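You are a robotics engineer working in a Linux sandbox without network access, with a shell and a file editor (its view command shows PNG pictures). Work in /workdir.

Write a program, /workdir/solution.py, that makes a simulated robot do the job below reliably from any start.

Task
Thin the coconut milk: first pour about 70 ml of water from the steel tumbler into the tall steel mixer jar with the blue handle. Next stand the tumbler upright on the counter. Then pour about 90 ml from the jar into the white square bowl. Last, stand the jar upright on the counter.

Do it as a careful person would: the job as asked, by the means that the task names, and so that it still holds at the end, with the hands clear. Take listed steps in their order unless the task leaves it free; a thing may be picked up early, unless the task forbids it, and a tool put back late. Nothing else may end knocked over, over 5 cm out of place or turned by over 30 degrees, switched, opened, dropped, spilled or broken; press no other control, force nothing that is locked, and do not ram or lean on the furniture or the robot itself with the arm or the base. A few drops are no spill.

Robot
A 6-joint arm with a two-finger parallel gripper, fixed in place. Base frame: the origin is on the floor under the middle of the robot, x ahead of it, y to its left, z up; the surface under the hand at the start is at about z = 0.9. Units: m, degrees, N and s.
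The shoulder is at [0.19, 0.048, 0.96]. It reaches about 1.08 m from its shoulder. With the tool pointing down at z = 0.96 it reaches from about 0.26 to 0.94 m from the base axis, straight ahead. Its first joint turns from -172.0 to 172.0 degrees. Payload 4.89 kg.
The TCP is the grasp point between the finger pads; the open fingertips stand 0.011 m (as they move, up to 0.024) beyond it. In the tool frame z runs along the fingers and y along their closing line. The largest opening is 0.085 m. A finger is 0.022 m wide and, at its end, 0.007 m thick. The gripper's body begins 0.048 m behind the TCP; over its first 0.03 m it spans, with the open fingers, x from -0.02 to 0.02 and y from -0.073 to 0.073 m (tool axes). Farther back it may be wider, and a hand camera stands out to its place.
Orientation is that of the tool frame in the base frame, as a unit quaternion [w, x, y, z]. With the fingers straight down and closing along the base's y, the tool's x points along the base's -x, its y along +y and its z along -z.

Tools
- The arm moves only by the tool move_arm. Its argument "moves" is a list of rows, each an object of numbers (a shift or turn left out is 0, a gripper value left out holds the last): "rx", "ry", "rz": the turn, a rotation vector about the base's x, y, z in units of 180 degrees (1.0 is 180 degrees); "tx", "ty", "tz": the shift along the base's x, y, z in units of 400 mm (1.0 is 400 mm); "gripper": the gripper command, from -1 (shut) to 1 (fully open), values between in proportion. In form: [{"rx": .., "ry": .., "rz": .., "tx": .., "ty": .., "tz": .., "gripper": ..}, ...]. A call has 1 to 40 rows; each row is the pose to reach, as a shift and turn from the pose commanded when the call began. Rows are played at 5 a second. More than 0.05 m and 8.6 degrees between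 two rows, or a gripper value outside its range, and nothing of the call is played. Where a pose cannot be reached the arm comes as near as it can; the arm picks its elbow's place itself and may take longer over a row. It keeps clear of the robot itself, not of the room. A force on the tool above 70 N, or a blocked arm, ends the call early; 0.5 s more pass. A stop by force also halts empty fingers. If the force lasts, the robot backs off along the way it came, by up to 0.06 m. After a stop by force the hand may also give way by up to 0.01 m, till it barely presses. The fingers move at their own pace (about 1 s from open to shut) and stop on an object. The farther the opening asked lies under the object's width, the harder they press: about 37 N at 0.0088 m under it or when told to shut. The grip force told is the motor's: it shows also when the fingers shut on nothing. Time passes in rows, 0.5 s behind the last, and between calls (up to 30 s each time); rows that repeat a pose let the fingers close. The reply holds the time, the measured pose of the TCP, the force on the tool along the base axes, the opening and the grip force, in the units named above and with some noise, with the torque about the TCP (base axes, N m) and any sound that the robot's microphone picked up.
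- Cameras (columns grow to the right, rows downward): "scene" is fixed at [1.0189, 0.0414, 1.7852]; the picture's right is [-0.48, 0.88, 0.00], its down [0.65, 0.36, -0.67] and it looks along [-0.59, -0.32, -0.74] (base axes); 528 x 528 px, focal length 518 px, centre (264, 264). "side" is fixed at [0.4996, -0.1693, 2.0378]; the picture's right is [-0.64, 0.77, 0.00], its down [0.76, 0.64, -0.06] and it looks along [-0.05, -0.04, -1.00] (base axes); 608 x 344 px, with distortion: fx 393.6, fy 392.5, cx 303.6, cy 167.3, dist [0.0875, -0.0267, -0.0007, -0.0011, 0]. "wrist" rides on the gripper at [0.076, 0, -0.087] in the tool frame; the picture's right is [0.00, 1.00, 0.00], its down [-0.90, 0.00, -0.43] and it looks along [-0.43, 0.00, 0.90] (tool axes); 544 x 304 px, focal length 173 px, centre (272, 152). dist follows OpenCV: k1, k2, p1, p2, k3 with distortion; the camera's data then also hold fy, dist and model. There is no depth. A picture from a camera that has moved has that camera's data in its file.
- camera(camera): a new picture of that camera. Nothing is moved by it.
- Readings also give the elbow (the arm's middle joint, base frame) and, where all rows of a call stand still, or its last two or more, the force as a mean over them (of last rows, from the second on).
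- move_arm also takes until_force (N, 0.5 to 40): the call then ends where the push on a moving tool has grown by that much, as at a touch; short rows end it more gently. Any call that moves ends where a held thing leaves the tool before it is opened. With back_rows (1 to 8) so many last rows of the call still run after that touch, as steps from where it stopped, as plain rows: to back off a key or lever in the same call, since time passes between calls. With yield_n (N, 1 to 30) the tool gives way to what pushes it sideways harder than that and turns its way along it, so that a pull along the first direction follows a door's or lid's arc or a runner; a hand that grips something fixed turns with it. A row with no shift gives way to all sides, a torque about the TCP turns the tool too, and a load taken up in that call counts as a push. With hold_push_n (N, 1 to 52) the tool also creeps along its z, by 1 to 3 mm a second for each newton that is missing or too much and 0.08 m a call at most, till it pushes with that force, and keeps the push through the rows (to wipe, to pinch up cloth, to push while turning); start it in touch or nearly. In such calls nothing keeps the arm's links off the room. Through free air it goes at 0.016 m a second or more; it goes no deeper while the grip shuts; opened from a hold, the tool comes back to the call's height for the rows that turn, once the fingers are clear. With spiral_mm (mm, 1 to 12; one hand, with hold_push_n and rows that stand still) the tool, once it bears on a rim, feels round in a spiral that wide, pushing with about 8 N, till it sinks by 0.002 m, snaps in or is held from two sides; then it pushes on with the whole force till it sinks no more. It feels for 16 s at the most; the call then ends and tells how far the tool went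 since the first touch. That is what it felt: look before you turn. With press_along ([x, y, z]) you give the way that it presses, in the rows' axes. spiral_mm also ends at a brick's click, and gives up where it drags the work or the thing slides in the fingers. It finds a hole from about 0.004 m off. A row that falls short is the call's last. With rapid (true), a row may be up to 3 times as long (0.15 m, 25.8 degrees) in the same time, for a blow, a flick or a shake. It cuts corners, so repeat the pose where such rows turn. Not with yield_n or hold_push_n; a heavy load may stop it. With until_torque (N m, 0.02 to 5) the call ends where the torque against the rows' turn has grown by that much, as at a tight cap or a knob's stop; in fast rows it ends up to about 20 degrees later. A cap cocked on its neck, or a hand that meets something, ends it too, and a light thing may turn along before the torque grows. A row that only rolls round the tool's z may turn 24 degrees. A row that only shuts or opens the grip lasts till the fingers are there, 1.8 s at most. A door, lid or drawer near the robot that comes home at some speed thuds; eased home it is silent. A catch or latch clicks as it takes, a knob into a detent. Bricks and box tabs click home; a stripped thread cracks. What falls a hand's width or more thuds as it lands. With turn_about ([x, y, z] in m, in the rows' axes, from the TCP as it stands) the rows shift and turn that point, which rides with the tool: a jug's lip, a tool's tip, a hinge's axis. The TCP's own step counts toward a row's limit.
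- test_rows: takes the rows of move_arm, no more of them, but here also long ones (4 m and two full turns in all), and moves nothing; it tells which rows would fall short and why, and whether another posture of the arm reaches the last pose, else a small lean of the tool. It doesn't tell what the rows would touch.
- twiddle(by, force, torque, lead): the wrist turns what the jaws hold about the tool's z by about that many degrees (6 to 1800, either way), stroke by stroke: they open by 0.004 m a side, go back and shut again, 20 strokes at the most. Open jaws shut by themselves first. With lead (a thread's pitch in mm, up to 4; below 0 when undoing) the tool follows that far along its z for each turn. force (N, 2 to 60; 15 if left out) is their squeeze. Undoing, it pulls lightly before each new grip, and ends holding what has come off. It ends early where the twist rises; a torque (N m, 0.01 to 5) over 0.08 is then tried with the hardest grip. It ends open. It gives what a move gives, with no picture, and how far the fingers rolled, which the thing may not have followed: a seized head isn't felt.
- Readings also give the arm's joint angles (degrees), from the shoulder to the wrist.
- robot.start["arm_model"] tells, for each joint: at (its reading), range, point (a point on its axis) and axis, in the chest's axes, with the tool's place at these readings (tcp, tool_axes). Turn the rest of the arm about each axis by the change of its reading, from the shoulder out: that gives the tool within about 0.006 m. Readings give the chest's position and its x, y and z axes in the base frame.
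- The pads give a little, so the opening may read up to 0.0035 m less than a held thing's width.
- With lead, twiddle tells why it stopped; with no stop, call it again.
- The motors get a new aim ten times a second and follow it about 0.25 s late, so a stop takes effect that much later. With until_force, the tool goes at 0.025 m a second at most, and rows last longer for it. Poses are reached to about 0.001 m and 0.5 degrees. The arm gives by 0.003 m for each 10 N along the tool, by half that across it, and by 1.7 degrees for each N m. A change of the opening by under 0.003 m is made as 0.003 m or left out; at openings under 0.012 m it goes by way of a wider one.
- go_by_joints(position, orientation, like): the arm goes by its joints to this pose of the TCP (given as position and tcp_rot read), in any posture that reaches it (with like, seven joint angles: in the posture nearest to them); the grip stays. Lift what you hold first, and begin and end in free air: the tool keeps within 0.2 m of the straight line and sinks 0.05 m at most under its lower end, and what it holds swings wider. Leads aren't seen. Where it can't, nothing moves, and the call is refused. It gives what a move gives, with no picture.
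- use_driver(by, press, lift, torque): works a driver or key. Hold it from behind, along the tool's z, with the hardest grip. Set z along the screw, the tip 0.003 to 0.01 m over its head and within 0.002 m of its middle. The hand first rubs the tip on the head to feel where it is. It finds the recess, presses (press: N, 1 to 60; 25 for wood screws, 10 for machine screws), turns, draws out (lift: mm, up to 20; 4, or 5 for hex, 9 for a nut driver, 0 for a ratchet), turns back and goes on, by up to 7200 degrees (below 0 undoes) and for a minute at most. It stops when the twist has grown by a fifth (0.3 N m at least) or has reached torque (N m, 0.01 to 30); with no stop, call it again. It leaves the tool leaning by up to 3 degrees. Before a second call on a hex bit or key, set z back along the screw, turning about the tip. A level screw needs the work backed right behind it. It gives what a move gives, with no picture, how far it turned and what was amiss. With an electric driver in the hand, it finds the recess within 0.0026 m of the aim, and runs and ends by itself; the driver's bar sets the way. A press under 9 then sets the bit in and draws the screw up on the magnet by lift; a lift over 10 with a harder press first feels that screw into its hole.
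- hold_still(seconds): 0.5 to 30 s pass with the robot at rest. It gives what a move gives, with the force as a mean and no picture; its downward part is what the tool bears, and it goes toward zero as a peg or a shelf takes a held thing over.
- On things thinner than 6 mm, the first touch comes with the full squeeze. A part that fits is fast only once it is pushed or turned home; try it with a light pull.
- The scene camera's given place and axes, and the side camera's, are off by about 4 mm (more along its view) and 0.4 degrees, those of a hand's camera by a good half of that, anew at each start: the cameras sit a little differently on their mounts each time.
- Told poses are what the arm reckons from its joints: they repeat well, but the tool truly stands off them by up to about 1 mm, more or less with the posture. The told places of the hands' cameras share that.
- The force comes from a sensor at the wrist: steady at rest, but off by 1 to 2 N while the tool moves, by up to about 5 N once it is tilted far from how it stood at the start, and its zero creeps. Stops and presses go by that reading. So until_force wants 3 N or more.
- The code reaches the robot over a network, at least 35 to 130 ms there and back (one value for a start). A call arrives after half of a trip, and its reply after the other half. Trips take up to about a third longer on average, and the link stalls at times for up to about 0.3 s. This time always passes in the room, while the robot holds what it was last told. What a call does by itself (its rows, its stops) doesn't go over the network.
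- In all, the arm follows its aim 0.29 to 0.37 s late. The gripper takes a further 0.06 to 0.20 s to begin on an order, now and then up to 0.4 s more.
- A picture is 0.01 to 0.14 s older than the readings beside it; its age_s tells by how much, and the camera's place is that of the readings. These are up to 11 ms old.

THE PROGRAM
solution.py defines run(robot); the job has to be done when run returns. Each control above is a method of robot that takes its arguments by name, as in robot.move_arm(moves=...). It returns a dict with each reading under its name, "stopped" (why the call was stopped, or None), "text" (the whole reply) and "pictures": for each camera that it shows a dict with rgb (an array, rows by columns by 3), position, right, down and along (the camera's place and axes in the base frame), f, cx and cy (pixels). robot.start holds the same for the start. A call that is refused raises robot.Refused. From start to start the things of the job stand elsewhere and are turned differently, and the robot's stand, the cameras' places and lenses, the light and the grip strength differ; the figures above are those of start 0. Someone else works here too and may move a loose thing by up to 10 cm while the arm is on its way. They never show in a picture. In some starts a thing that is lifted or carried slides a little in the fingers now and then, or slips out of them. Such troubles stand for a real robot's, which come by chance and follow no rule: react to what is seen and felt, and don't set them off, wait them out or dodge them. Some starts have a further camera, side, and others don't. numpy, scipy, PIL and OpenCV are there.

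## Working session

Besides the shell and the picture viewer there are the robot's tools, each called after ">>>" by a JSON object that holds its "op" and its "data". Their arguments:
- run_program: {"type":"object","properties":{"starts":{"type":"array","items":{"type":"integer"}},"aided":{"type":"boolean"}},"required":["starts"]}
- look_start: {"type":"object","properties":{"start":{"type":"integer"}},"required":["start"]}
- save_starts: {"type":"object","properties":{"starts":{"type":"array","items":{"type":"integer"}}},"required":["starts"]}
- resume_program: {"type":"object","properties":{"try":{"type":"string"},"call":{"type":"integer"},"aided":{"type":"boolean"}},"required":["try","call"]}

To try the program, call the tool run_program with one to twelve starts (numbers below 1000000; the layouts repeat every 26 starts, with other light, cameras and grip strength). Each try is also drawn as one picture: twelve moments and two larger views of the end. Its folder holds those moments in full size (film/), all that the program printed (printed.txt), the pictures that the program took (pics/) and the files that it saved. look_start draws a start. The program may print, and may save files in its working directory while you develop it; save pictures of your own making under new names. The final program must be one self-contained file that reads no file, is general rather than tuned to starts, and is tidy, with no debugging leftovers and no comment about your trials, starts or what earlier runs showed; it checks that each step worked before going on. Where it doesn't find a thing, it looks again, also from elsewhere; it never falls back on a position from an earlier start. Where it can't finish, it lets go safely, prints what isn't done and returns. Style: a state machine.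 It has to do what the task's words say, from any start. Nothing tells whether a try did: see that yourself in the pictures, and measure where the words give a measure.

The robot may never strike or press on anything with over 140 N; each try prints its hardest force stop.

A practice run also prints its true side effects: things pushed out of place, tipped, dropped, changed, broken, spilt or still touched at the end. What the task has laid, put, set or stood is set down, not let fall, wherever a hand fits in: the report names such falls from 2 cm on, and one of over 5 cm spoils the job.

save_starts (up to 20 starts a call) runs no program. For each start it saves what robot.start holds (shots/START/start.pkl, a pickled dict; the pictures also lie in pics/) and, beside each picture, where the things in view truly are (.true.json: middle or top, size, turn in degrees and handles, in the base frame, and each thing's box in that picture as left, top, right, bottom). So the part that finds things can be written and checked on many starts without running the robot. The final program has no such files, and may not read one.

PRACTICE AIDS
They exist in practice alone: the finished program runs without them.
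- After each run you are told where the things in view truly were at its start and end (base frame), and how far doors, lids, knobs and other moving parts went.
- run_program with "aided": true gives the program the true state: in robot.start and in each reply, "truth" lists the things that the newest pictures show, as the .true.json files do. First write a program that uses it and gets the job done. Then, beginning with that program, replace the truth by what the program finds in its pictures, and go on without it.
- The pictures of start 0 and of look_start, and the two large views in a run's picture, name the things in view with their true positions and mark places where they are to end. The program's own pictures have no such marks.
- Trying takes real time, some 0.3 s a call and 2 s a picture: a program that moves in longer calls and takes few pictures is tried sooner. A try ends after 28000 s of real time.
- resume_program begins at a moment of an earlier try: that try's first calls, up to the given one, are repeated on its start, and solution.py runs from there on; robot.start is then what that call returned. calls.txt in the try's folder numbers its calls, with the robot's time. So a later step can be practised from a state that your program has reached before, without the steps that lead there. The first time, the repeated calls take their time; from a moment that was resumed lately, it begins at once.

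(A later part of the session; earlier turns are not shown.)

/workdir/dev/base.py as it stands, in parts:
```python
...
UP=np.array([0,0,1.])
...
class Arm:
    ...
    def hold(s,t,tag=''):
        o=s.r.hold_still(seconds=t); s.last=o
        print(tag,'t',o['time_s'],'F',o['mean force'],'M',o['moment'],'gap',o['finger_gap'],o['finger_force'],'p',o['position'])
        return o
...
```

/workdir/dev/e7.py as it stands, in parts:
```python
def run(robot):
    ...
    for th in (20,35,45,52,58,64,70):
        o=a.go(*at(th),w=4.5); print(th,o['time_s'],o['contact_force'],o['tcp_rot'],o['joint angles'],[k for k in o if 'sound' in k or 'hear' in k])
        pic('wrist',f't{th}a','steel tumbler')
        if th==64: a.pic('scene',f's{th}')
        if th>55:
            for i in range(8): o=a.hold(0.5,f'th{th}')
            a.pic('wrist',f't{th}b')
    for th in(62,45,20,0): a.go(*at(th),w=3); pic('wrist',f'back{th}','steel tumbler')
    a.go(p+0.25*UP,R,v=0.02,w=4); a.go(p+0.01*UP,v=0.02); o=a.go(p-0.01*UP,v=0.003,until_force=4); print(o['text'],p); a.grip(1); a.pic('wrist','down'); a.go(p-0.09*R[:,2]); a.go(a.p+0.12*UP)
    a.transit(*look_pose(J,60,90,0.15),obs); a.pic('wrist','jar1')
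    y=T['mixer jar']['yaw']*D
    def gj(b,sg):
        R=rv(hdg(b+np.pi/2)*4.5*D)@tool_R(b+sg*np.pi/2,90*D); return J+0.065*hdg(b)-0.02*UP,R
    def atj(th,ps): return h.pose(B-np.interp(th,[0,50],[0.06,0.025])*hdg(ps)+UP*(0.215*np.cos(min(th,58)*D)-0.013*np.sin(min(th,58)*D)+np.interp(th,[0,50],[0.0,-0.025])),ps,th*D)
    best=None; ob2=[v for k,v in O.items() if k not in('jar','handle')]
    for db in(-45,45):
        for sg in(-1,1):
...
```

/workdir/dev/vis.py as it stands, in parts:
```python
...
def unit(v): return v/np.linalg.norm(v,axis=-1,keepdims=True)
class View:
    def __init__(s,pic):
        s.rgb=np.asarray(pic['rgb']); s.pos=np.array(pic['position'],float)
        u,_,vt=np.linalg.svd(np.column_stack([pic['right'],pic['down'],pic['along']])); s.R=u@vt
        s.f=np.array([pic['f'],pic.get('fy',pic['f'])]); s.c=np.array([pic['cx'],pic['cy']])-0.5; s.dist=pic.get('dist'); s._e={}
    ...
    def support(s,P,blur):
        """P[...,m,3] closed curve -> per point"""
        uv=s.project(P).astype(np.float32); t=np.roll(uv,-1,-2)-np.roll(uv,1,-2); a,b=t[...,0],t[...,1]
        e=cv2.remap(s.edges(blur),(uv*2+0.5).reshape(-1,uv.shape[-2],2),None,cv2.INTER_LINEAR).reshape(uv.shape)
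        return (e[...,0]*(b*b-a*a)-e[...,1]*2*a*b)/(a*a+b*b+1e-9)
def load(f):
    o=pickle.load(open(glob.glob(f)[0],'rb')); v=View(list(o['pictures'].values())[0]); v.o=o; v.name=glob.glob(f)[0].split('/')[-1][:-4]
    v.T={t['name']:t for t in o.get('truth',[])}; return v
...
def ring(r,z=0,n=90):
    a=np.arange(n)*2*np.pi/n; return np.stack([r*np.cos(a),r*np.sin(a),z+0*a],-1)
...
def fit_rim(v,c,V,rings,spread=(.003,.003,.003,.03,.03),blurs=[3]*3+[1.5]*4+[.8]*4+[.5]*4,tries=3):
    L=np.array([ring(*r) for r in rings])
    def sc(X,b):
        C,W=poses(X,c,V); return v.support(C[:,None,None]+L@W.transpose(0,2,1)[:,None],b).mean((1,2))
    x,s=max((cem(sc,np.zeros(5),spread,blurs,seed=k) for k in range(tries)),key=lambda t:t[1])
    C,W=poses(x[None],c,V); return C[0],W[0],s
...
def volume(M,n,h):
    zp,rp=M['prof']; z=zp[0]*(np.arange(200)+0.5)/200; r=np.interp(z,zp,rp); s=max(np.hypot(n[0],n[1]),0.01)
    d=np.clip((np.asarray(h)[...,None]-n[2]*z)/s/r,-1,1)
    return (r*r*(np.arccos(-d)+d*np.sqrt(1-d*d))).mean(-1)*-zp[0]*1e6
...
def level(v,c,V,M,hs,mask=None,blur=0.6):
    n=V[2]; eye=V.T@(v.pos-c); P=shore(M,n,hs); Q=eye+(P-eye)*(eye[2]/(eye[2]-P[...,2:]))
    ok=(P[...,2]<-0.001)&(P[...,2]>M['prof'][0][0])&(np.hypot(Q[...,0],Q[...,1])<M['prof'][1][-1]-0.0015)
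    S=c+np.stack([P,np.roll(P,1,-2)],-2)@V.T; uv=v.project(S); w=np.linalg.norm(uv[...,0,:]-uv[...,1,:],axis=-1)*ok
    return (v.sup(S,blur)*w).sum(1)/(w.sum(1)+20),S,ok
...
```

View /workdir/view/a.png

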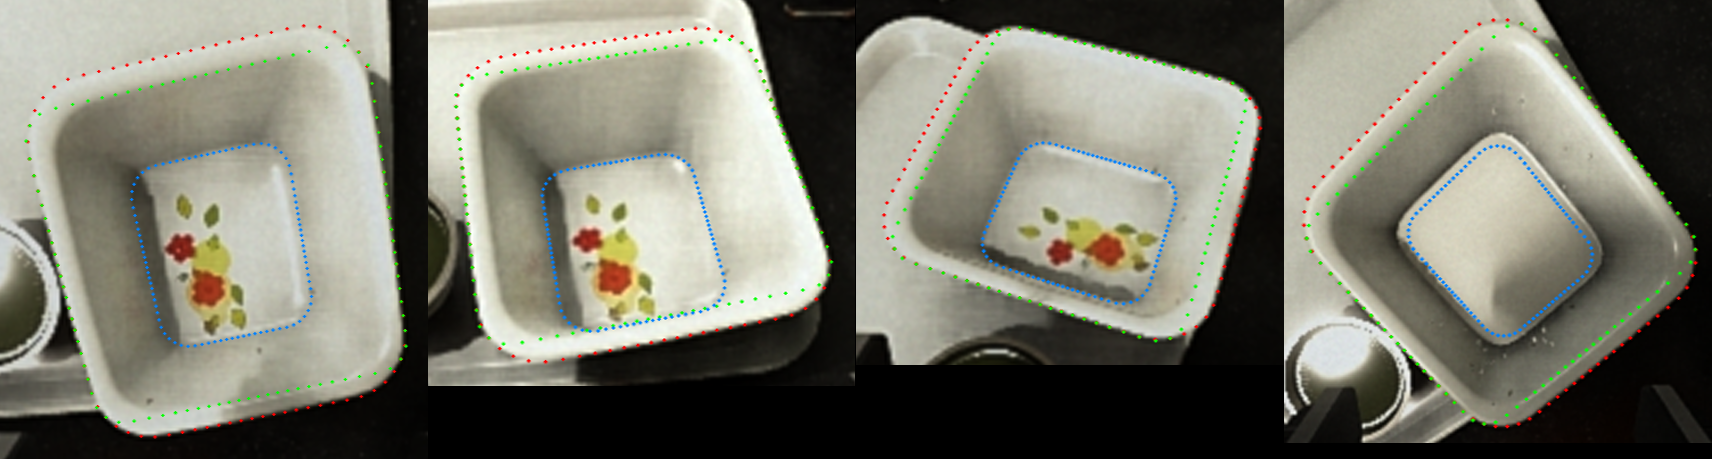

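```bash
cd /workdir; grep -rh -i "fall short" runs/*/printed.txt | cut -c1-500 | sort | uniq | head -6; ls runs/010_start0/pics | head -5; cat runs/010_start0/pics/001_wrist.json 2>/dev/null | head -c 700; echo; head -5 runs/010_start0/calls.txt | cut -c1-200
cat > c10.py <<'E'
from dev.vis import *
OFF=np.array([-0.0003,0.0019,0.0021])
vs=[]
for f in sorted(glob.glob('runs/006_start11/p*tum.pkl'))+['runs/009_start11/p002*','runs/009_start11/p003*','runs/010_start11/p002*','runs/010_start11/p003*','runs/010_start11/p020*','runs/010_start9/p002*','runs/010_start9/p003*','runs/010_start9/p007*']:
    v=load(f); c0=np.array(v.T['steel tumbler']['centre']); c0[2]+=0.0525
    c,V,sc=fit_rim(v,c0,np.eye(3),[(0.0377,0),(0.0357,0)],(.003,.003,.003,1e-5,1e-5)); v.c0=c; vs.append(v); print(v.name,round(sc,2),v.pos-c)
U=ring(1); rb=0.02+0.0001*np.arange(200); zb=-0.0005*np.arange(230)
def sup(v,z,inner):
    P=np.array([ring(r,z) for r in rb]); eye=v.pos-v.c0; Q=eye+(P-eye)*eye[2]/(eye[2]-z); q=np.hypot(Q[...,0],Q[...,1])
    w=q<0.035 if inner else (q>0.039)&((unit(eye-P)*(U-0.08*UP)).sum(-1)>-0.1)
    return (v.support(v.c0+P,.4)*w).mean(1)
f=lambda m,fx,fy:cv2.applyColorMap(cv2.resize(((m/m.max()).clip(0)*255).astype(np.uint8),None,fx=fx,fy=fy,interpolation=0),cv2.COLORMAP_JET)
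cv2.imwrite('view/a.png',np.hstack([f(sum(np.array([sup(v,z,k) for z in zb]) for v in vs),3,2) for k in(1,0)]))
TP=pickle.load(open('view/tposes.pkl','rb'))
for fn,(c,V) in TP.items():
    if any(k in fn for k in('58a','64a','t70a','pre','back62','t0')): continue
    v=load(fn); c=v.pos+(c-v.pos)*1.016; n=V[2]; o=[]
    for r1,r0 in((0.0352,0.027),(0.0342,0.028),(0.0342,0.026),(0.0332,0.027)):
        M=dict(prof=([-0.101,-0.01,0],[r0,r1,0.0357])); lip=-0.0357*np.hypot(n[0],n[1])
        hs=lip+np.arange(-0.1,0.004,0.0001); vol=volume(M,n,hs); hs=hs[(vol>45)&(vol<230)]
        sc,S,ok=level(v,c,V,M,hs); i=sc.argmax(); o.append('%5.0f %5.1f %.2f'%(volume(M,n,hs[i]),(hs[i]-lip)*1000,sc[i]))
    print(fn[14:-4].ljust(15),'%5.1f'%(np.arccos(n[2])/D),' | '.join(o))
E
python3 c10.py
```

```text
{'stopped': None, 'text': 'would fall short: row 1 (row 1: joint 3 at its end (1 is at the shoulder); short by 0.398 m and 0.0 degrees; no clear posture reaches the last pose from here)', 'would fall short': 'row 1 (row 1: joint 3 at its end (1 is at the shoulder); short by 0.398 m and 0.0 degrees; no clear posture reaches the last pose from here)', 'truth': [{'name': 'steel tumbler', 'centre': [0.487, -0.556, 0.953], 'size': [0.074, 0.074, 0.105], 'yaw': -9.0, 'tilt': 0, 'foot_top_z': [0.9, 1.0
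000_scene.json
000_scene.png
000_side.json
000_side.png
000_wrist.json

1 8.6 s move_arm
2 8.6 s camera
3 10.2 s move_arm
4 17.1 s move_arm
5 18.4 s move_arm
p001_tum 0.88 [-0.0024 -0.001   0.1581]
p002_tum 0.87 [-0.0602 -0.0345  0.1413]
p003_tum 0.85 [-0.0981 -0.0569  0.1095]
p004_tum 0.73 [-0.1418 -0.0818  0.0589]
p002_pre 0.83 [-0.0588 -0.0098  0.1629]
p003_at 0.52 [-0.0027 -0.0001  0.0976]
p002_pre 0.84 [-0.1246  0.0228  0.0996]
p003_shut 0.87 [-0.048   0.0089  0.0579]
p020_down 0.84 [-0.0479  0.0089  0.058 ]
p002_pre 0.73 [-0.1103  0.0633  0.1018]
p003_shut 0.8 [-0.0432  0.0237  0.0597]
p007_t45a 0.71 [ 0.0258 -0.0051  0.0705]
11/p003_shut      0.3    46 -82.0 0.49 |    45 -83.3 0.53 |    47 -80.3 0.42 |    47 -81.1 0.45
11/p005_t20a     19.7   145 -33.1 0.72 |   150 -32.6 0.73 |   140 -31.7 0.57 |   145 -31.2 0.57
11/p006_t35a     35.2   142 -19.7 0.49 |   149 -18.8 0.55 |   137 -18.5 0.42 |   144 -17.6 0.42
11/p007_t45a     44.9   132 -12.4 0.43 |   139 -11.5 0.45 |   130 -10.8 0.35 |   137  -9.9 0.39
11/p008_t52a     51.8   130  -5.9 0.31 |   137  -4.8 0.33 |   126  -4.7 0.27 |   135  -3.3 0.29
11/p010_t58b     57.5   121  -1.6 0.25 |   129  -0.5 0.27 |   118  -0.5 0.22 |   128   1.0 0.20
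11/p013_t64b     63.4    79  -2.6 0.29 |    87  -1.3 0.32 |    79  -1.3 0.30 |    85  -0.4 0.27
11/p015_t70b     69.4    48  -2.2 0.32 |    54  -1.1 0.40 |    47  -1.1 0.33 |    53   0.0 0.28
11/p017_back45   44.9    65 -28.9 0.47 |    68 -28.6 0.51 |    65 -27.4 0.45 |    69 -27.1 0.47
11/p018_back20   19.5    69 -57.7 0.52 |    71 -58.0 0.58 |    68 -56.0 0.47 |    71 -56.2 0.50
11/p019_back0     0.4    70 -73.0 0.32 |    71 -73.7 0.34 |    70 -71.1 0.27 |    72 -71.7 0.28
11/p020_down      0.4    68 -73.5 0.43 |    69 -74.3 0.47 |    68 -71.7 0.34 |    70 -72.4 0.37
5/p003_shut       0.4    49 -80.7 0.50 |    48 -82.1 0.52 |    51 -78.6 0.43 |    51 -79.7 0.47
5/p005_t20a      19.8   163 -27.8 0.73 |   169 -27.1 0.71 |   156 -26.5 0.54 |   162 -25.7 0.53
5/p006_t35a      35.0   157 -16.1 0.35 |   164 -15.2 0.37 |   146 -16.3 0.30 |   153 -15.3 0.30
5/p007_t45a      45.4   150  -7.9 0.34 |   158  -6.8 0.35 |   147  -6.4 0.32 |   154  -5.3 0.33
5/p008_t52a      52.0   149  -1.9 0.43 |   159  -0.4 0.40 |   146  -0.4 0.32 |   154   0.7 0.31
5/p010_t58b      57.9   109  -3.3 0.33 |   116  -2.2 0.37 |   107  -2.2 0.31 |   115  -1.0 0.29
5/p013_t64b      63.7    82  -1.7 0.30 |    90  -0.5 0.34 |    82  -0.5 0.27 |    89   0.7 0.27
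5/p015_t70b      69.8    48  -1.7 0.31 |    54  -0.7 0.43 |    47  -0.7 0.31 |    54   0.5 0.30
5/p017_back45    44.9    66 -28.4 0.47 |    71 -28.0 0.52 |    67 -27.0 0.43 |    71 -26.6 0.47
5/p018_back20    19.5    70 -57.3 0.46 |    72 -57.6 0.49 |    69 -55.6 0.43 |    72 -55.9 0.44
5/p019_back0      0.7    70 -72.7 0.39 |    71 -73.4 0.41 |    70 -70.9 0.37 |    71 -71.6 0.38
5/p020_down       0.4    71 -72.5 0.36 |    72 -73.4 0.39 |    72 -70.4 0.28 |    73 -71.2 0.31
```

View /workdir/view/a.png

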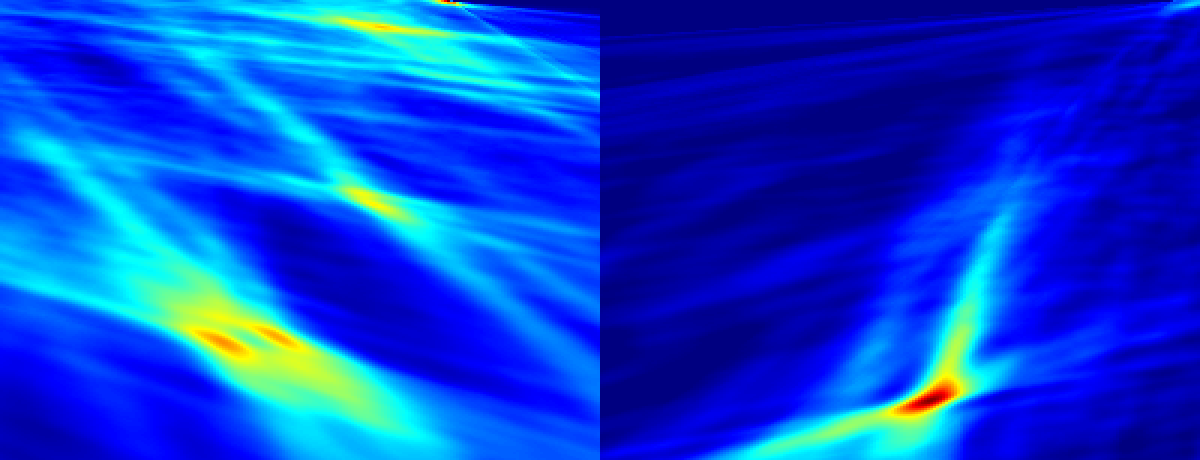

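>>> {"op": "save_starts", "data": {"starts": [26,27,28,29,30,31,32,33,34,35,36,37,38,39,40,41]}}

```text
shots/26: start.pkl, pics/000_scene.true.json, pics/000_wrist.true.json
shots/27: start.pkl, pics/000_scene.true.json, pics/000_wrist.true.json, pics/000_side.true.json
shots/28: start.pkl, pics/000_scene.true.json, pics/000_wrist.true.json, pics/000_side.true.json
shots/29: start.pkl, pics/000_scene.true.json, pics/000_wrist.true.json, pics/000_side.true.json
shots/30: start.pkl, pics/000_scene.true.json, pics/000_wrist.true.json, pics/000_side.true.json
shots/31: start.pkl, pics/000_scene.true.json, pics/000_wrist.true.json, pics/000_side.true.json
shots/32: start.pkl, pics/000_scene.true.json, pics/000_wrist.true.json, pics/000_side.true.json
shots/33: start.pkl, pics/000_scene.true.json, pics/000_wrist.true.json, pics/000_side.true.json
shots/34: start.pkl, pics/000_scene.true.json, pics/000_wrist.true.json, pics/000_side.true.json
shots/35: start.pkl, pics/000_scene.true.json, pics/000_wrist.true.json, pics/000_side.true.json
shots/36: start.pkl, pics/000_scene.true.json, pics/000_wrist.true.json, pics/000_side.true.json
shots/37: start.pkl, pics/000_scene.true.json, pics/000_wrist.true.json, pics/000_side.true.json
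shots/38: start.pkl, pics/000_scene.true.json, pics/000_wrist.true.json, pics/000_side.true.json
shots/39: start.pkl, pics/000_scene.true.json, pics/000_wrist.true.json, pics/000_side.true.json
shots/40: start.pkl, pics/000_scene.true.json, pics/000_wrist.true.json
shots/41: start.pkl, pics/000_scene.true.json, pics/000_wrist.true.json, pics/000_side.true.json
```

```bash
cd /workdir; cat > main.py <<'E'
"""Thins the coconut milk: water from the tumbler into the jar, then from the jar into the bowl.

The vessels are found, and followed in the fingers, by matching their outlines to the edges in
the pictures. What a vessel holds is read from the shoreline of its liquid, and a model of the
flow over the lip gives the tilt that lets out the wanted amount. Poses are 4 x 4 matrices. A
vessel's frame has its origin in the middle of the rim, z up its axis and x toward the lip.
"""
import itertools

import cv2
import numpy as np
from scipy.spatial.transform import Rotation

DEG = np.pi / 180
X, Y, Z = np.eye(3)
COUNTER = 0.9
COUNTER_AREA = ((0.25, -1.0), (1.05, 0.45))
ROW_SECONDS = 0.2
ROWS_PER_CALL = 40


class Trouble(Exception):
    """A step did not work as it should."""


# ---------------------------------------------------------------- geometry

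def unit(vectors):
    return vectors / np.linalg.norm(vectors, axis=-1, keepdims=True)


def dot(a, b):
    return (a * b).sum(-1)


def heading(angle):
    return np.stack([np.cos(angle), np.sin(angle), np.zeros_like(angle, float)], -1)


def bearing(vector):
    return np.arctan2(vector[..., 1], vector[..., 0])


def spread_out(vector):
    """The horizontal length of a vector."""
    return np.hypot(vector[..., 0], vector[..., 1])


def ease(t):
    t = np.clip(t, 0, 1)
    return t * t * (3 - 2 * t)


def frame(shift=(0, 0, 0), turn=(0, 0, 0)):
    """Poses from shifts and rotation vectors."""
    shift, turn = np.broadcast_arrays(np.array(shift, float), np.array(turn, float))
    poses = np.zeros(shift.shape[:-1] + (4, 4))
    turns = Rotation.from_rotvec(turn.reshape(-1, 3).copy()).as_matrix()
    poses[..., :3, :3] = turns.reshape(shift.shape + (3,))
    poses[..., :3, 3] = shift
    poses[..., 3, 3] = 1
    return poses


def place_of(pose):
    return pose[..., :3, 3]


def turn_of(pose):
    return Rotation.from_matrix(pose[..., :3, :3]).as_rotvec()


def between(a, b):
    """Pose b in the frame of pose a."""
    return np.linalg.inv(a) @ b


def apart(a, b):
    """The distance and the angle between poses."""
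    step = between(a, b)
    return np.linalg.norm(place_of(step), axis=-1), np.linalg.norm(turn_of(step), axis=-1)


def transform(poses, points):
    """All of the points under each of the poses."""
    moved = points.reshape(-1, 3) @ poses[..., :3, :3].swapaxes(-1, -2) + poses[..., None, :3, 3]
    return moved.reshape(poses.shape[:-2] + points.shape)


def pointing(azimuth, pitch):
    """The tool pitched down toward an azimuth, with its camera on the upper side."""
    return frame(turn=azimuth * Z) @ frame(turn=(np.pi / 2 + pitch) * Y) @ frame(turn=np.pi * Z)


def dashes(points, directions):
    """Short line segments through the points."""
    return np.stack([points - 2e-4 * directions, points + 2e-4 * directions], -2)


def links(points):
    """The line segments of a closed curve."""
    return np.stack([points, np.roll(points, 1, -2)], -2)


def compass(count):
    return heading((np.arange(count) + 0.5) * 2 * np.pi / count)


# ---------------------------------------------------------------- the vessels

class Vessel:
    """Lengths are in m and amounts in ml."""
    pose = None
    inspected = False
    yaws = (0.0,)
    yaw_spread = 0.0

    def standing(self, xy, yaw=0.0):
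        places = np.concatenate([xy, np.full(np.shape(xy)[:-1] + (1,), self.top)], -1)
        return frame(places, yaw * Z)

    def could_be_at(self, view, poses):
        return np.ones(len(poses), bool)

    def obstacles(self):
        """Upright cylinders round the vessel, as x, y, top and radius."""
        return [(*place_of(self.pose), self.radius)]


class Cone(Vessel):
    """A round vessel with a straight, tapering wall."""

    def rim(self):
        return links(self.radius * compass(32))

    def outline(self, eye):
        """The edges that show from a point in the vessel's frame."""
        out = compass(96)
        along = np.cross(Z, out)
        bead = (self.radius - self.bead) * out - 0.7 * self.bead * Z
        parts = [dashes(bead + self.bead * unit(np.cross(along, eye - bead)), along),
                 dashes(self.mouth * out, along)]
        wall_at_eye = self.wall + self.taper * eye[2]
        for radius, depth in self.hoops:
            parts.append(dashes(radius * out - depth * Z, along)[out @ eye > wall_at_eye])
        if wall_at_eye < spread_out(eye):
            z = -self.depth * np.linspace(0.3, 0.97, 16)[:, None]
            for side in (-1, 1):
                flank = heading(bearing(eye) + side * np.arccos(wall_at_eye / spread_out(eye)))
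                parts.append(dashes((self.wall + self.taper * z) * flank + z * Z,
                                    self.taper * flank + Z))
        return np.concatenate(parts)

    def amount(self, tilt, level):
        """What the tilted vessel holds up to a level above the middle of its rim."""
        tilt, level = np.maximum(tilt, 0.01)[..., None], np.asarray(level)[..., None]
        z = -self.depth * (np.arange(200) + 0.5) / 200
        r = self.bore + self.taper * z
        cut = np.clip((level - z * np.cos(tilt)) / (r * np.sin(tilt)), -1, 1)
        areas = r * r * (np.arccos(-cut) + cut * np.sqrt(1 - cut * cut))
        return 1e6 * self.depth * areas.mean(-1)

    def capacity(self, tilt):
        return self.amount(tilt, -self.bore * np.sin(tilt))

    def brimming_tilt(self, amount):
        tilts = np.arange(88, 0, -0.5) * DEG
        return np.interp(amount, self.capacity(tilts), tilts)

    def outflow(self, amount, tilts):
        """What runs over the lip, as over a weir, while the vessel goes through rows of tilts."""
        left = np.full(tilts.shape[1:], amount, float)
        for room in self.capacity(tilts):
            excess = np.maximum(left - room, 0)
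            left -= excess - excess / (1 + self.weir * ROW_SECONDS * excess)
        return amount - left

    def shore(self, up, levels, eye):
        """The liquid's edge for each level, and which parts of it show through the mouth."""
        out = compass(240)
        z = (levels[:, None] - self.bore * out @ up) / (self.taper * out @ up + up[2])
        points = (self.bore + self.taper * z)[..., None] * out + z[..., None] * Z
        crossing = eye + (points - eye) * (eye[2] / (eye[2] - np.minimum(z, 0)))[..., None]
        shows = (z < -0.001) & (z > -self.depth) & (spread_out(crossing) < self.mouth - 0.0015)
        return links(points), shows

    def pouring(self, target, azimuth, tilts):
        """Poses that keep the lip over the target and the body just clear of what is below."""
        tilts = np.asarray(tilts, float)[..., None]
        ahead, height = self.lip_course(tilts, target.top)
        lip = place_of(target.pose) * (1, 1, 0) + ahead * heading(azimuth) + height * Z
        return frame(lip, azimuth * Z) @ frame(turn=tilts * Y) @ frame(-self.radius * X)

    def foot_below_lip(self, tilts):
        return self.height * np.cos(tilts) - (self.radius - self.hoops[-1][0]) * np.sin(tilts)


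class Tumbler(Cone):
    name = "tumbler"
    height, radius, bead, mouth = 0.105, 0.0377, 0.0, 0.0357
    wall, bore, taper, depth = 0.037, 0.0355, 0.06, 0.101
    hoops = ((0.031, 0.1),)
    top = COUNTER + height
    fills = (75, 280)
    weir = 0.04
    opening, gaps = 1.0, (0.06, 0.078)
    standoffs = ((0.10, 0.08), (0.075, 0.0))
    landing_force = 4
    lookout_tilt, brink, cutoff, steepest = 32 * DEG, 10 * DEG, 12 * DEG, 82 * DEG

    def grips(self, outward):
        """Ways to take it, as the tool in its frame, its yaw and a cost: round the middle."""
        grip = frame(-0.05 * Z) @ pointing(0, 28 * DEG) @ frame(-0.006 * Z)
        return [(grip, outward + aside * DEG, abs(aside) / 500) for aside in range(-70, 71, 10)]

    def lip_course(self, tilts, rim):
        clearance = np.interp(tilts, (35 * DEG, 55 * DEG), (0.045, 0.012))
        return 0.012, rim + np.maximum(clearance + self.foot_below_lip(tilts), 0.035)


class Jar(Cone):
    name = "jar"
    height, radius, bead, mouth = 0.215, 0.072, 0.0019, 0.0691
    wall, bore, taper, depth = 0.0713, 0.0701, 0.09, 0.164
    hoops = ((0.061, 0.164), (0.052, 0.215))
    top = COUNTER + height
    fills = (150, 1200)
    weir = 0.005
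    opening, gaps = 0.0, (0.0012, 0.011)
    standoffs = ((0.08, 0.0),)
    landing_force = 10
    lookout_tilt, brink, cutoff, steepest = 0.0, 6 * DEG, 7 * DEG, 74 * DEG

    def grips(self, outward):
        """Ways to take it: by the rim next to the handle, opposite the lip."""
        handle = bearing(self.pose[:3, 0])
        on_wall = frame((-0.066, 0, -0.02)) @ pointing(0, 85.5 * DEG)
        return [(on_wall @ frame(turn=side * DEG * Z) @ frame(turn=lean * DEG * Y),
                 handle + (180 + beside) * DEG, abs(lean) / 50)
                for side, lean, beside in itertools.product((-90, 90), (-10, 0, 15, 30), (-45, 45))]

    def lip_course(self, tilts, rim):
        clearance = np.interp(tilts, (0, 50 * DEG), (0.06, 0.025))
        over_counter = COUNTER + clearance + self.foot_below_lip(tilts)
        over_rim = rim + 0.012 + 0.085 / np.tan(np.maximum(tilts, 45 * DEG) + self.taper)
        return np.interp(tilts, (0, 50 * DEG), (-0.11, -0.008)), np.maximum(over_counter, over_rim)

    def obstacles(self):
        return super().obstacles() + [(*transform(self.pose, np.array([0.105, 0, -0.01])), 0.025)]

    def find_handle(self, view):
        """Turns the jar's frame toward its blue handle, given a view from above."""
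        angles = np.arange(0, 360, 3) * DEG
        patch = np.array(list(itertools.product((0.088, 0.1, 0.112), (-0.012, 0, 0.012), [-0.02])))
        poses = frame(place_of(self.pose), angles[:, None] * Z)
        red, green, blue = view.colours(transform(poses, patch)).T
        share = (blue > 1.25 * red + 12).mean(0)
        if share.max() < 0.5:
            return False
        near = np.cos(angles - angles[share.argmax()]) > 0.85
        self.pose = frame(place_of(self.pose), bearing((share * near) @ heading(angles)) * Z)
        return True


class Bowl(Vessel):
    name = "bowl"
    radius, depth = 0.082, 0.053
    top = COUNTER + 0.06
    yaws = np.arange(0, 180, 12) * DEG
    yaw_spread = 4 * DEG

    @staticmethod
    def ring(inset, z, count=96):
        """A rounded rectangle that lies so far inside the rim's outer edge."""
        out = compass(count)
        a, b, r = 0.0676 - inset, 0.0623 - inset, 0.024 - 0.38 * inset
        c, s = np.abs(out[:, 0]), np.abs(out[:, 1])
        to_hub, past_hub = (a - r) * c + (b - r) * s, (a - r) * s - (b - r) * c
        corner = to_hub + np.sqrt(np.maximum(r * r - past_hub ** 2, 0))
        reach = np.where(a * s < (b - r) * c, a / c, np.where(b * c < (a - r) * s, b / s, corner))
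        return reach[..., None] * out + np.asarray(z)[..., None] * Z

    @staticmethod
    def inset(z):
        return 0.0075 - 0.357 * z

    def rim(self):
        return links(self.ring(0, -0.001, 32))

    def outline(self, eye):
        floor, shows = self.shore(Z, np.array([-0.0504]), eye)
        return np.concatenate([links(self.ring(0, -0.001)), links(self.ring(0.0075, -0.001, 48)),
                               floor[shows][::2]])

    def could_be_at(self, view, poses):
        colours = view.colours(transform(poses, 0.048 * compass(8)))
        white = (colours.min(-1) > 70) & (colours.min(-1) > 0.7 * colours.max(-1))
        return white.mean(-1) > 0.7

    def amount(self, tilt, level):
        z = np.linspace(-self.depth, level, 20)
        inset = self.inset(z)
        areas = 4 * (0.0676 - inset) * (0.0623 - inset) - (4 - np.pi) * (0.024 - 0.38 * inset) ** 2
        return 1e6 * (level + self.depth) * areas.mean(0)

    def shore(self, up, levels, eye):
        z = levels[:, None]
        points = self.ring(self.inset(z), z)
        crossing = eye + (points - eye) * (eye[2] / (eye[2] - z))[..., None]
        return links(points), (np.abs(crossing[..., :2]) < (0.058, 0.053)).all(-1)


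# ---------------------------------------------------------------- seeing

class View:
    """One picture with its camera. A support is a measure, up to about 1, of how well
    the picture's edges bear out some lines."""

    def __init__(self, picture, mount=np.eye(4)):
        self.rgb = np.asarray(picture["rgb"], np.float32)
        axes = np.column_stack([picture["right"], picture["down"], picture["along"]])
        self.told = frame(picture["position"], Rotation.from_matrix(axes).as_rotvec())
        self.pose = self.told @ mount
        self.focal = np.float32([picture["f"], picture.get("fy") or picture["f"]])
        self.centre = np.float32([picture["cx"], picture["cy"]]) - 0.5
        self.distortion = picture.get("dist")
        self.edge_maps = {0: self.thin_edges()}

    def thin_edges(self):
        """Edges at double size, as their strength times cosine and sine of twice their angle."""
        image = cv2.resize(np.sqrt(self.rgb + 8), None, fx=2, fy=2, interpolation=cv2.INTER_CUBIC)
        image = cv2.GaussianBlur(4 * image, (0, 0), 1.3)
        planes = np.dstack([image.mean(2), 0.35 * (image[..., 0] - image[..., 2])])
        doubled = ((cv2.Sobel(planes, -1, 1, 0) + 1j * cv2.Sobel(planes, -1, 0, 1)) ** 2).sum(2)
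        slope = np.sqrt(doubled)
        size = np.abs(slope)
        crest = cv2.Canny(np.int16(200 * slope.real), np.int16(200 * slope.imag), 1, 1,
                          L2gradient=True) > 0
        doubled *= crest / ((size + 3) * (np.maximum(abs(slope.real), abs(slope.imag)) + 1e-6))
        return np.dstack([doubled.real, doubled.imag]).astype(np.float32)

    def pixels(self, points):
        camera = np.float32(self.pose)
        rays = (np.float32(points) - place_of(camera)) @ camera[:3, :3]
        flat = rays[..., :2] / np.maximum(rays[..., 2:], 1e-3)
        if self.distortion is not None:
            k1, k2, _, _, k3 = np.float32(self.distortion)
            r2 = np.minimum(dot(flat, flat), 1.5)[..., None]
            flat = flat * (1 + r2 * (k1 + r2 * (k2 + r2 * k3)))
        return flat * self.focal + self.centre

    def shows(self, points):
        pixels = self.pixels(points)
        return ((pixels > 0) & (pixels < self.rgb.shape[1::-1])).all(-1)

    @staticmethod
    def sample(image, pixels):
        rows = pixels.reshape(-1, pixels.shape[-2], 2)
        parts = [cv2.remap(image, rows[i:i + 30000], None, cv2.INTER_LINEAR)
                 for i in range(0, len(rows), 30000)]
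        return np.concatenate(parts).reshape(pixels.shape[:-1] + (-1,))

    def colours(self, points):
        return self.sample(self.rgb, self.pixels(points))

    def support(self, lines, blur):
        if blur not in self.edge_maps:
            self.edge_maps[blur] = 5 * blur * cv2.GaussianBlur(self.edge_maps[0], (0, 0), 2 * blur)
        start, end = self.pixels(lines[..., 0, :]), self.pixels(lines[..., 1, :])
        edges = self.sample(self.edge_maps[blur], start + end + 0.5)
        u, v = np.moveaxis(end - start, -1, 0)
        return (edges[..., 0] * (v * v - u * u) - edges[..., 1] * 2 * u * v) / (u * u + v * v + 1e-9)

    def match(self, poses, lines, blur):
        return self.support(transform(np.float32(poses), np.float32(lines)), blur).mean(-1)

    def eye_in(self, pose):
        return place_of(between(pose, self.pose))

    def refine(self, vessel, pose, spread, blurs, seed=0):
        """The best supported pose near a guess, by an ever narrower random search."""
        lines = vessel.outline(self.eye_in(pose))
        random = np.random.default_rng(seed)
        mean, scatter = np.zeros(6), np.diag(spread)
        for blur in blurs:
            steps = mean + random.standard_normal((160, 6)) @ scatter
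            supports = self.match(pose @ frame(steps[:, :3], steps[:, 3:]), lines, blur)
            best = steps[np.argsort(-supports)[:16]]
            offsets = best - (mean + best.mean(0)) / 2
            scatter = np.linalg.qr(np.vstack([0.23 * offsets, 0.39 * scatter]), mode="r")
            mean = best.mean(0)
        pose = pose @ frame(mean[:3], mean[3:])
        return float(self.match(pose, lines, blurs[-1])), pose

    def guesses(self, vessel, area, count):
        """The likeliest poses of a standing vessel within an area, by its rim alone."""
        (x0, y0), (x1, y1) = area
        grid = np.mgrid[x0:x1:0.005, y0:y1:0.005].reshape(2, -1).T
        grid = grid[self.shows(place_of(vessel.standing(grid)))]
        if len(grid):
            grid = grid[vessel.could_be_at(self, vessel.standing(grid))]
        if not len(grid):
            return []
        poses = np.concatenate([vessel.standing(grid, yaw) for yaw in vessel.yaws])
        supports = self.match(poses, vessel.rim(), 3 if self.pose[2, 3] < vessel.top + 0.3 else 1.5)
        found = []
        while len(found) < count and supports.max() > 0:
            found.append(poses[supports.argmax()])
            supports[spread_out(place_of(poses) - place_of(found[-1])) < 0.02] = 0
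        return found

    def settle(self, vessel, pose):
        """Refines a standing pose in a distant view."""
        spread = (0.004, 0.004, 0, 0, 0, vessel.yaw_spread)
        return self.refine(vessel, pose, spread, (1.5, 1.5, 0.8, 0.8))

    def pinpoint(self, vessel, pose):
        """Refines a standing pose in a close view, where the size tells the distance."""
        spread = (0.003, 0.003, 0.003, 0, 0, vessel.yaw_spread)
        blurs = (3, 3, 1.5, 1.5, 1.5, 0.8, 0.8, 0.8, 0.5, 0.5, 0.5)
        return best_of(self.refine(vessel, pose, spread, blurs[2 * k:], k) for k in range(2))

    def follow(self, vessel, pose, grip):
        """The pose of a held vessel, which may have slid or swung between the pads."""
        slips = np.mgrid[-0.04:0.0401:0.004, -0.016:0.0401:0.004, -36:37:4].reshape(3, -1).T
        slips = frame(slips[:, :1] * X + slips[:, 1:2] * Z, slips[:, 2:] * DEG * Y)
        poses = pose @ grip @ slips @ np.linalg.inv(grip)
        slipped = poses[np.argsort(-self.match(poses, vessel.rim(), 3))[:2]]
        spread = np.array([0.002, 0.002, 0.002, 0.02, 0.02, 0])
        blurs = (3, 3, 1.5, 1.5, 1.5, 0.8, 0.8, 0.8, 0.8, 0.5, 0.5, 0.5)
        fits = [self.refine(vessel, start, spread, blurs) for start in (pose, *slipped)]
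        fits += [self.refine(vessel, start, spread / 2, blurs[3:], 1)
                 for start in (pose, best_of(fits)[1])]
        return best_of(fits)

    def shore_support(self, vessel, pose, amounts):
        """The support for each of some amounts of liquid in a vessel."""
        up = pose[2, :3]
        levels = np.linspace(-vessel.depth - 0.01, 0, 300)
        levels = np.interp(amounts, vessel.amount(np.arccos(min(up[2], 1)), levels), levels)
        lines, shows = vessel.shore(up, levels, self.eye_in(pose))
        lines = transform(pose, lines)
        lengths = shows * np.linalg.norm(np.diff(self.pixels(lines), axis=-2)[..., 0, :], axis=-1)
        return dot(self.support(lines, 0.8), lengths) / (lengths.sum(-1) + 20)


def best_of(fits):
    return max(fits, key=lambda fit: fit[0], default=(0.0, None))


class Eyes:
    """The cameras. Close looks also tell how the wrist camera truly sits on its mount."""
    CAMERA = np.array([0.076, 0, -0.087])
    SURE = 0.3

    def __init__(self, robot):
        self.robot = robot
        self.fixed = [name for name in robot.start["pictures"] if name != "wrist"]
        self.mount = np.eye(4)
        self.equations = [(0.25 * axis, 0.0) for axis in (X, Y, Z)]
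        self.sightings = {}

    def view(self, camera="wrist"):
        picture = self.robot.camera(camera=camera)["pictures"][camera]
        return View(picture, self.mount) if camera == "wrist" else View(picture)

    def fixed_views(self):
        return [self.view(camera) for camera in self.fixed]

    @staticmethod
    def search(vessel, views, area):
        """Places of a standing vessel on which distant views agree, the best first."""
        places = []
        for guess in [pose for view in views for pose in view.guesses(vessel, area, 3)]:
            fits = [view.settle(vessel, guess) for view in views if view.shows(place_of(guess))]
            merit = sum(max(support - 0.2, -0.05) for support, _ in fits)
            if merit > 0.05:
                places.append((merit, best_of(fits)[1]))
        return sorted(places, key=lambda place: -place[0])

    def sight(self, vessel, view):
        """Updates a standing vessel's pose from a close view. Gives how far that moved it,
        or None where it is not to be seen."""
        was = place_of(vessel.pose)
        guesses = [vessel.pose] + view.guesses(vessel, (was[:2] - 0.13, was[:2] + 0.13), 2)
        fits = [view.pinpoint(vessel, guess) for guess in guesses]
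        support, pose = best_of(fit for fit in fits if abs(fit[1][2, 3] - vessel.top) < 0.016)
        if support < self.SURE:
            return None
        seen = between(view.pose, pose)
        self.calibrate(vessel, view.told[:3, :3], place_of(view.told @ seen))
        view.pose = view.told @ self.mount
        vessel.pose = vessel.standing(place_of(view.pose @ seen)[:2], bearing(pose[:3, 0]))
        return spread_out(place_of(vessel.pose) - was)

    def calibrate(self, vessel, axes, place):
        """Shifts the mount so that rims lie at their height, and in one place from all sides."""
        self.equations.append((axes[2], vessel.top - place[2]))
        if vessel in self.sightings:
            earlier_axes, earlier_place = self.sightings[vessel]
            turned, moved = axes - earlier_axes, earlier_place - place
            if spread_out(moved - turned @ place_of(self.mount)) < 0.008 * np.linalg.norm(turned):
                self.equations += zip(turned[:2], moved[:2])
        self.sightings[vessel] = axes, place
        rows, values = map(np.array, zip(*self.equations))
        self.mount = frame(np.linalg.lstsq(rows, values, rcond=None)[0])


# ---------------------------------------------------------------- the arm

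class Arm:
    """Moves the tool along planned paths, and keeps track of the pose last commanded."""
    SHOULDER = np.array([0.06, 0, 0.96])
    UPPER, FORE, OFFSET, WRIST, HAND = 0.425, 0.392, 0.134, 0.1, 0.242
    LOWEST = np.array([-170, -95, 2, -66, 12, -175]) * DEG
    HIGHEST = np.array([170, 112, 164, 273, 168, 175]) * DEG
    HAND_BALLS = np.array(
        [(0, 0, -z, 0.044) for z in (0.085, 0.12, 0.16, 0.2, 0.24, 0.27)]
        + [(0.076, y, -0.1, 0.027) for y in (-0.025, 0, 0.025)]
        + [(0, side * y, z, radius) for side in (-1, 1) for y, z, radius in
           ((0.055, -0.055, 0.025), (0.052, -0.025, 0.018), (0.047, 0, 0.014))])

    def __init__(self, robot):
        self.robot = robot
        self.reading = robot.start
        self.pose = self.measured()

    def measured(self):
        turn = Rotation.from_quat(np.roll(self.reading["tcp_rot"], -1))
        return frame(self.reading["position"], turn.as_rotvec())

    def joints(self, poses):
        """The joint angles for tool poses, elbow up. Out of reach the elbow is straight."""
        x, z = poses[..., :3, 0], poses[..., :3, 2]
        wrist = place_of(poses) - self.HAND * z - self.SHOULDER
        q1 = bearing(wrist) - np.arcsin(self.OFFSET / np.maximum(spread_out(wrist), self.OFFSET))
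        ahead, left = heading(q1), heading(q1 + np.pi / 2)
        dip = np.arctan2(-dot(z, ahead), -z[..., 2])
        link = np.cos(dip)[..., None] * ahead - np.sin(dip)[..., None] * Z
        end = wrist - self.WRIST * link
        bend = (dot(end, ahead) ** 2 + end[..., 2] ** 2 - self.UPPER ** 2 - self.FORE ** 2)
        q3 = np.arccos(np.clip(bend / (2 * self.UPPER * self.FORE), -1, 1))
        q2 = (np.arctan2(dot(end, ahead), end[..., 2])
              - np.arctan2(self.FORE * np.sin(q3), self.UPPER + self.FORE * np.cos(q3)))
        q4 = (q2 + q3 - dip + 76 * DEG) % (2 * np.pi) - 76 * DEG
        q5 = np.arccos(np.clip(dot(z, left), -1, 1))
        q6 = np.arctan2(dot(x, np.cross(link, z)), -dot(x, link))
        return np.stack([q1, q2, q3, q4, q5, q6], -1)

    def skeleton(self, joints):
        """The tool's poses for rows of joint angles, and the limbs as ends and radius."""
        q1, q2, q3, q4, q5, q6 = joints.T[..., None]
        ahead, left = heading(q1[:, 0]), heading(q1[:, 0] + np.pi / 2)
        dip = q2 + q3 - q4
        link = np.cos(dip) * ahead - np.sin(dip) * Z
        elbow = self.SHOULDER + self.UPPER * (np.sin(q2) * ahead + np.cos(q2) * Z)
        end = elbow + self.FORE * (np.sin(q2 + q3) * ahead + np.cos(q2 + q3) * Z)
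        wrist = end + self.OFFSET * left
        poses = (frame(wrist + self.WRIST * link, q1 * Z) @ frame(turn=dip * Y)
                 @ frame(turn=(np.pi / 2 - q5) * X) @ frame(turn=np.pi * Y)
                 @ frame(self.HAND * Z, q6 * Z))
        return poses, ((self.SHOULDER + 0.138 * left, elbow + 0.138 * left, 0.06),
                       (elbow - 0.02 * left, elbow + 0.18 * left, 0.075),
                       (elbow, end, 0.05), (end, wrist, 0.048),
                       (wrist - 0.02 * link, wrist + 0.06 * link, 0.045))

    def clearance(self, joints, obstacles):
        """For each row of joint angles, the arm's distance from the counter and the obstacles."""
        poses, limbs = self.skeleton(joints)
        centres = np.concatenate([transform(poses, self.HAND_BALLS[:, :3])]
                                 + [np.linspace(a, b, 8, axis=1) for a, b, _ in limbs], 1)
        radii = np.concatenate([self.HAND_BALLS[:, 3]] + [[radius] * 8 for _, _, radius in limbs])
        distance = np.where(centres[..., 0] > COUNTER_AREA[0][0], centres[..., 2] - COUNTER, 1)
        for *top, radius in obstacles:
            beside, above = spread_out(centres - top) - radius, centres[..., 2] - top[2]
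            distance = np.minimum(distance, np.hypot(np.maximum(beside, 0), np.maximum(above, 0)))
        return (distance - radii).min(1)

    def strain(self, poses, obstacles):
        """A cost for coming near joint limits and obstacles; infinite for an impossible path."""
        joints = self.joints(poses)
        room = np.minimum(joints - self.LOWEST, self.HIGHEST - joints).min(0) / (30 * DEG)
        if room.min() < 0.1 or np.any(np.abs(np.diff(joints, axis=0)) > 100 * DEG):
            return np.inf
        room = np.append(room, self.clearance(joints, obstacles).min() / 0.04)
        return np.inf if room.min() < 0.1 else float((1 / np.minimum(room, 1) - 1).sum())

    def play(self, poses, gripper=None, **options):
        """One call with a row for each pose. Tells whether it ended at a touch."""
        rows = np.hstack([(place_of(poses) - place_of(self.pose)) / 0.4,
                          turn_of(poses @ np.linalg.inv(self.pose)) / np.pi])
        grip = {} if gripper is None else {"gripper": gripper}
        moves = [dict(zip(("tx", "ty", "tz", "rx", "ry", "rz"), row), **grip)
                 for row in rows.tolist()]
        try:
            self.reading = self.robot.move_arm(moves=moves, **options)
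        except self.robot.Refused as refusal:
            raise Trouble(f"a move was refused ({refusal})") from refusal
        stopped = self.reading["stopped"]
        distance, angle = apart(self.measured(), poses[-1])
        short = distance > 0.015 or angle > 5 * DEG
        self.pose = self.measured() if stopped or short else poses[-1]
        if stopped and "until_force" in options:
            return True
        if stopped or short:
            raise Trouble(stopped or "the arm fell short of its goal")
        return False

    def join(self, poses, start, share):
        """Bends a path, which begins at start, so that it begins where the tool is."""
        gap, share = between(start, self.pose), share[:, None]
        return poses @ frame(share * place_of(gap), share * turn_of(gap))

    def sweep(self, path, stride=0.045, twist=8 * DEG):
        """Follows path(t) from 0 to 1, starting and stopping gently."""
        def joined(t):
            return self.join(path(t), path(np.zeros(1)), 1 - t)

        t = np.linspace(0, 1, 81)
        poses = joined(t)
        distance, angle = apart(poses[:-1], poses[1:])
        rows = np.append(0, np.cumsum(1.5 * np.maximum(distance / stride, angle / twist) + 1e-6))
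        calls = int(np.ceil(rows[-1] / ROWS_PER_CALL))
        count = max(int(np.ceil(rows[-1] / calls)), 2)
        for call in range(calls):
            done = (call + ease(np.arange(1, count + 1) / count)) / calls
            self.play(joined(np.interp(done * rows[-1], rows, t)))

    def glide(self, goal, stride=0.025, twist=4 * DEG):
        self.sweep(lambda t: goal, stride, twist)

    def travel(self, goal, obstacles):
        """Takes the empty hand to a pose by way of the joints, rising over the obstacles."""
        start, end = self.joints(self.pose), self.joints(goal)

        def course(t, rise):
            lifted = rise * np.sin(np.pi * t)[:, None] * np.array([0, -1, 0, -1, 0, 0])
            return start + ease(t)[:, None] * (end - start) + lifted

        for rise in np.array([0, 8, 16, 28, 40]) * DEG:
            room = self.clearance(course(np.linspace(0, 1, 60), rise), obstacles)
            if room.min() > min(0.04, room[0] - 0.002, room[-1] - 0.002):
                return self.sweep(lambda t: self.skeleton(course(t, rise))[0])
        raise Trouble("there is no clear way for the arm")

    def set_fingers(self, opening):
        self.play(np.array([self.pose] * 2), opening)

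    def wait(self, seconds):
        self.reading = self.robot.hold_still(seconds=seconds)

    def feel_down(self, depth, force):
        """Lowers the tool till it bears on something. Tells whether it did."""
        drops = np.linspace(0, -depth, min(int(depth / 0.003), ROWS_PER_CALL) + 1)[1:, None]
        return self.play(frame(drops * Z) @ self.pose, until_force=force)


# ---------------------------------------------------------------- the job

class Pour:
    """One of the job's pours: what is asked, how the source is handled, and what is done."""

    def __init__(self, source, target, wanted):
        self.source, self.target, self.wanted = source, target, wanted
        self.planned_grip = self.grip = self.yaw = self.azimuth = None
        self.tilt = 0.0
        self.carried = False
        self.content = None
        self.poured = 0.0
        self.rounds = 0

    def missing(self):
        return self.wanted - self.poured

    def enough(self):
        return self.missing() < 0.1 * self.wanted

    def home(self):
        return frame(place_of(self.source.pose), self.yaw * Z)

    def standoffs(self):
        """The tool's stations on its way to the grip."""
        return [frame(up * Z) @ self.home() @ self.grip @ frame(-back * Z)
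                for back, up in self.source.standoffs]

    def tilted(self, tilts):
        """The tool's poses with the source tilted over the target."""
        return self.source.pouring(self.target, self.azimuth, tilts) @ self.grip

    def carrying(self, t):
        """The tool's poses from above the source's place (0) to the target (1)."""
        t = np.asarray(t, float)[..., None]
        end = place_of(self.source.pouring(self.target, self.azimuth, 0))
        start = np.append(place_of(self.source.pose)[:2], end[2])
        yaw = self.yaw + t * (self.azimuth - self.yaw)
        return frame(start + t * (end - start), yaw * Z) @ self.grip

    def course(self):
        return np.concatenate([self.standoffs(), [self.home() @ self.grip],
                               self.carrying(np.linspace(0, 1, 10)),
                               self.tilted(np.linspace(0, self.source.steepest, 8))])

    def schedule(self):
        """Rows of tilts that let out what is missing: up, a pause, and briskly back."""
        source = self.source
        seconds = ROW_SECONDS * np.arange(1, 37)[:, None]
        rest = source.brimming_tilt(self.content - self.missing()) - source.cutoff

        def tilts(peaks):
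            up = self.tilt + (peaks - self.tilt) * ease((seconds / 5) ** 0.7)
            return up + (rest - peaks) * ease((seconds - 5.8) / 1.4)

        peaks = np.linspace(source.brimming_tilt(self.content), 90 * DEG, 100)
        peak = np.interp(self.missing(), source.outflow(self.content, tilts(peaks)), peaks)
        return tilts(peak)[:, 0]


class Job:
    """The state machine. Each state does one step, checks it, and gives the next state."""
    MOST_SETBACKS = 8
    MOST_ROUNDS = 4
    MOVED = 0.02

    def __init__(self, robot):
        self.arm, self.eyes = Arm(robot), Eyes(robot)
        self.first_views = [View(picture) for picture in robot.start["pictures"].values()]
        self.tumbler, self.jar, self.bowl = self.vessels = Tumbler(), Jar(), Bowl()
        self.pours = [Pour(self.tumbler, self.jar, 70), Pour(self.jar, self.bowl, 90)]
        self.at_source = False
        self.setbacks = 0

    @property
    def pour(self):
        return self.pours[0]

    def run(self):
        state = self.survey
        while state:
            try:
                state = state()
            except Trouble as trouble:
                print(f"Setback in '{state.__name__}': {trouble}.")
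                self.setbacks += 1
                state = self.recover if self.setbacks <= self.MOST_SETBACKS + 3 else self.give_up

    # -- helpers

    def obstacles(self, but=None):
        """The vessels, and the crowded back of the counter beyond the bowl."""
        known = [vessel for vessel in self.vessels if vessel.pose is not None]
        found = [part for vessel in known if vessel is not but for part in vessel.obstacles()]
        if self.bowl in known:
            found.append((self.bowl.pose[0, 3] + 10.1, self.bowl.pose[1, 3], COUNTER + 0.15, 10))
        return found

    def outward(self, vessel):
        return bearing(place_of(vessel.pose) - self.arm.SHOULDER)

    def look_down_on(self, spot, height, choice=0):
        """Takes the wrist camera above a spot. Later choices look from other sides."""
        now, options = self.arm.joints(self.arm.pose), []
        for azimuth in np.arange(0, 360, 15) * DEG:
            pose = frame(spot + height * Z) @ pointing(azimuth, 78 * DEG) @ frame(-Eyes.CAMERA)
            way = np.abs(self.arm.joints(pose) - now).max()
            options.append((way + self.arm.strain(pose[None], self.obstacles()), pose))
        options = sorted((option for option in options if option[0] < np.inf), key=lambda o: o[0])
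        if not options:
            return None
        self.arm.travel(options[min(6 * choice, len(options) - 1)][1], self.obstacles())
        return self.eyes.view()

    def confirm(self, vessel, choice=0):
        """Looks at a vessel from close above. Gives the view, or None where it is not there."""
        for _ in range(3):
            height = 0.22 if vessel is self.jar else 0.2
            view = self.look_down_on(place_of(vessel.pose), height, choice)
            moved = self.eyes.sight(vessel, view) if view else None
            if moved is None:
                return None
            if moved < self.MOVED:
                vessel.inspected = vessel is not self.jar or vessel.find_handle(view)
                return view if vessel.inspected else None
        return None

    def find(self, vessel):
        """Looks for a vessel where it is thought to be, then from elsewhere all over the counter."""
        view = vessel.pose is not None and (self.confirm(vessel) or self.confirm(vessel, 1))
        if view:
            return view
        for azimuth in (-25, -55, 5, 35):
            spot = self.arm.SHOULDER + 0.55 * heading(azimuth * DEG)
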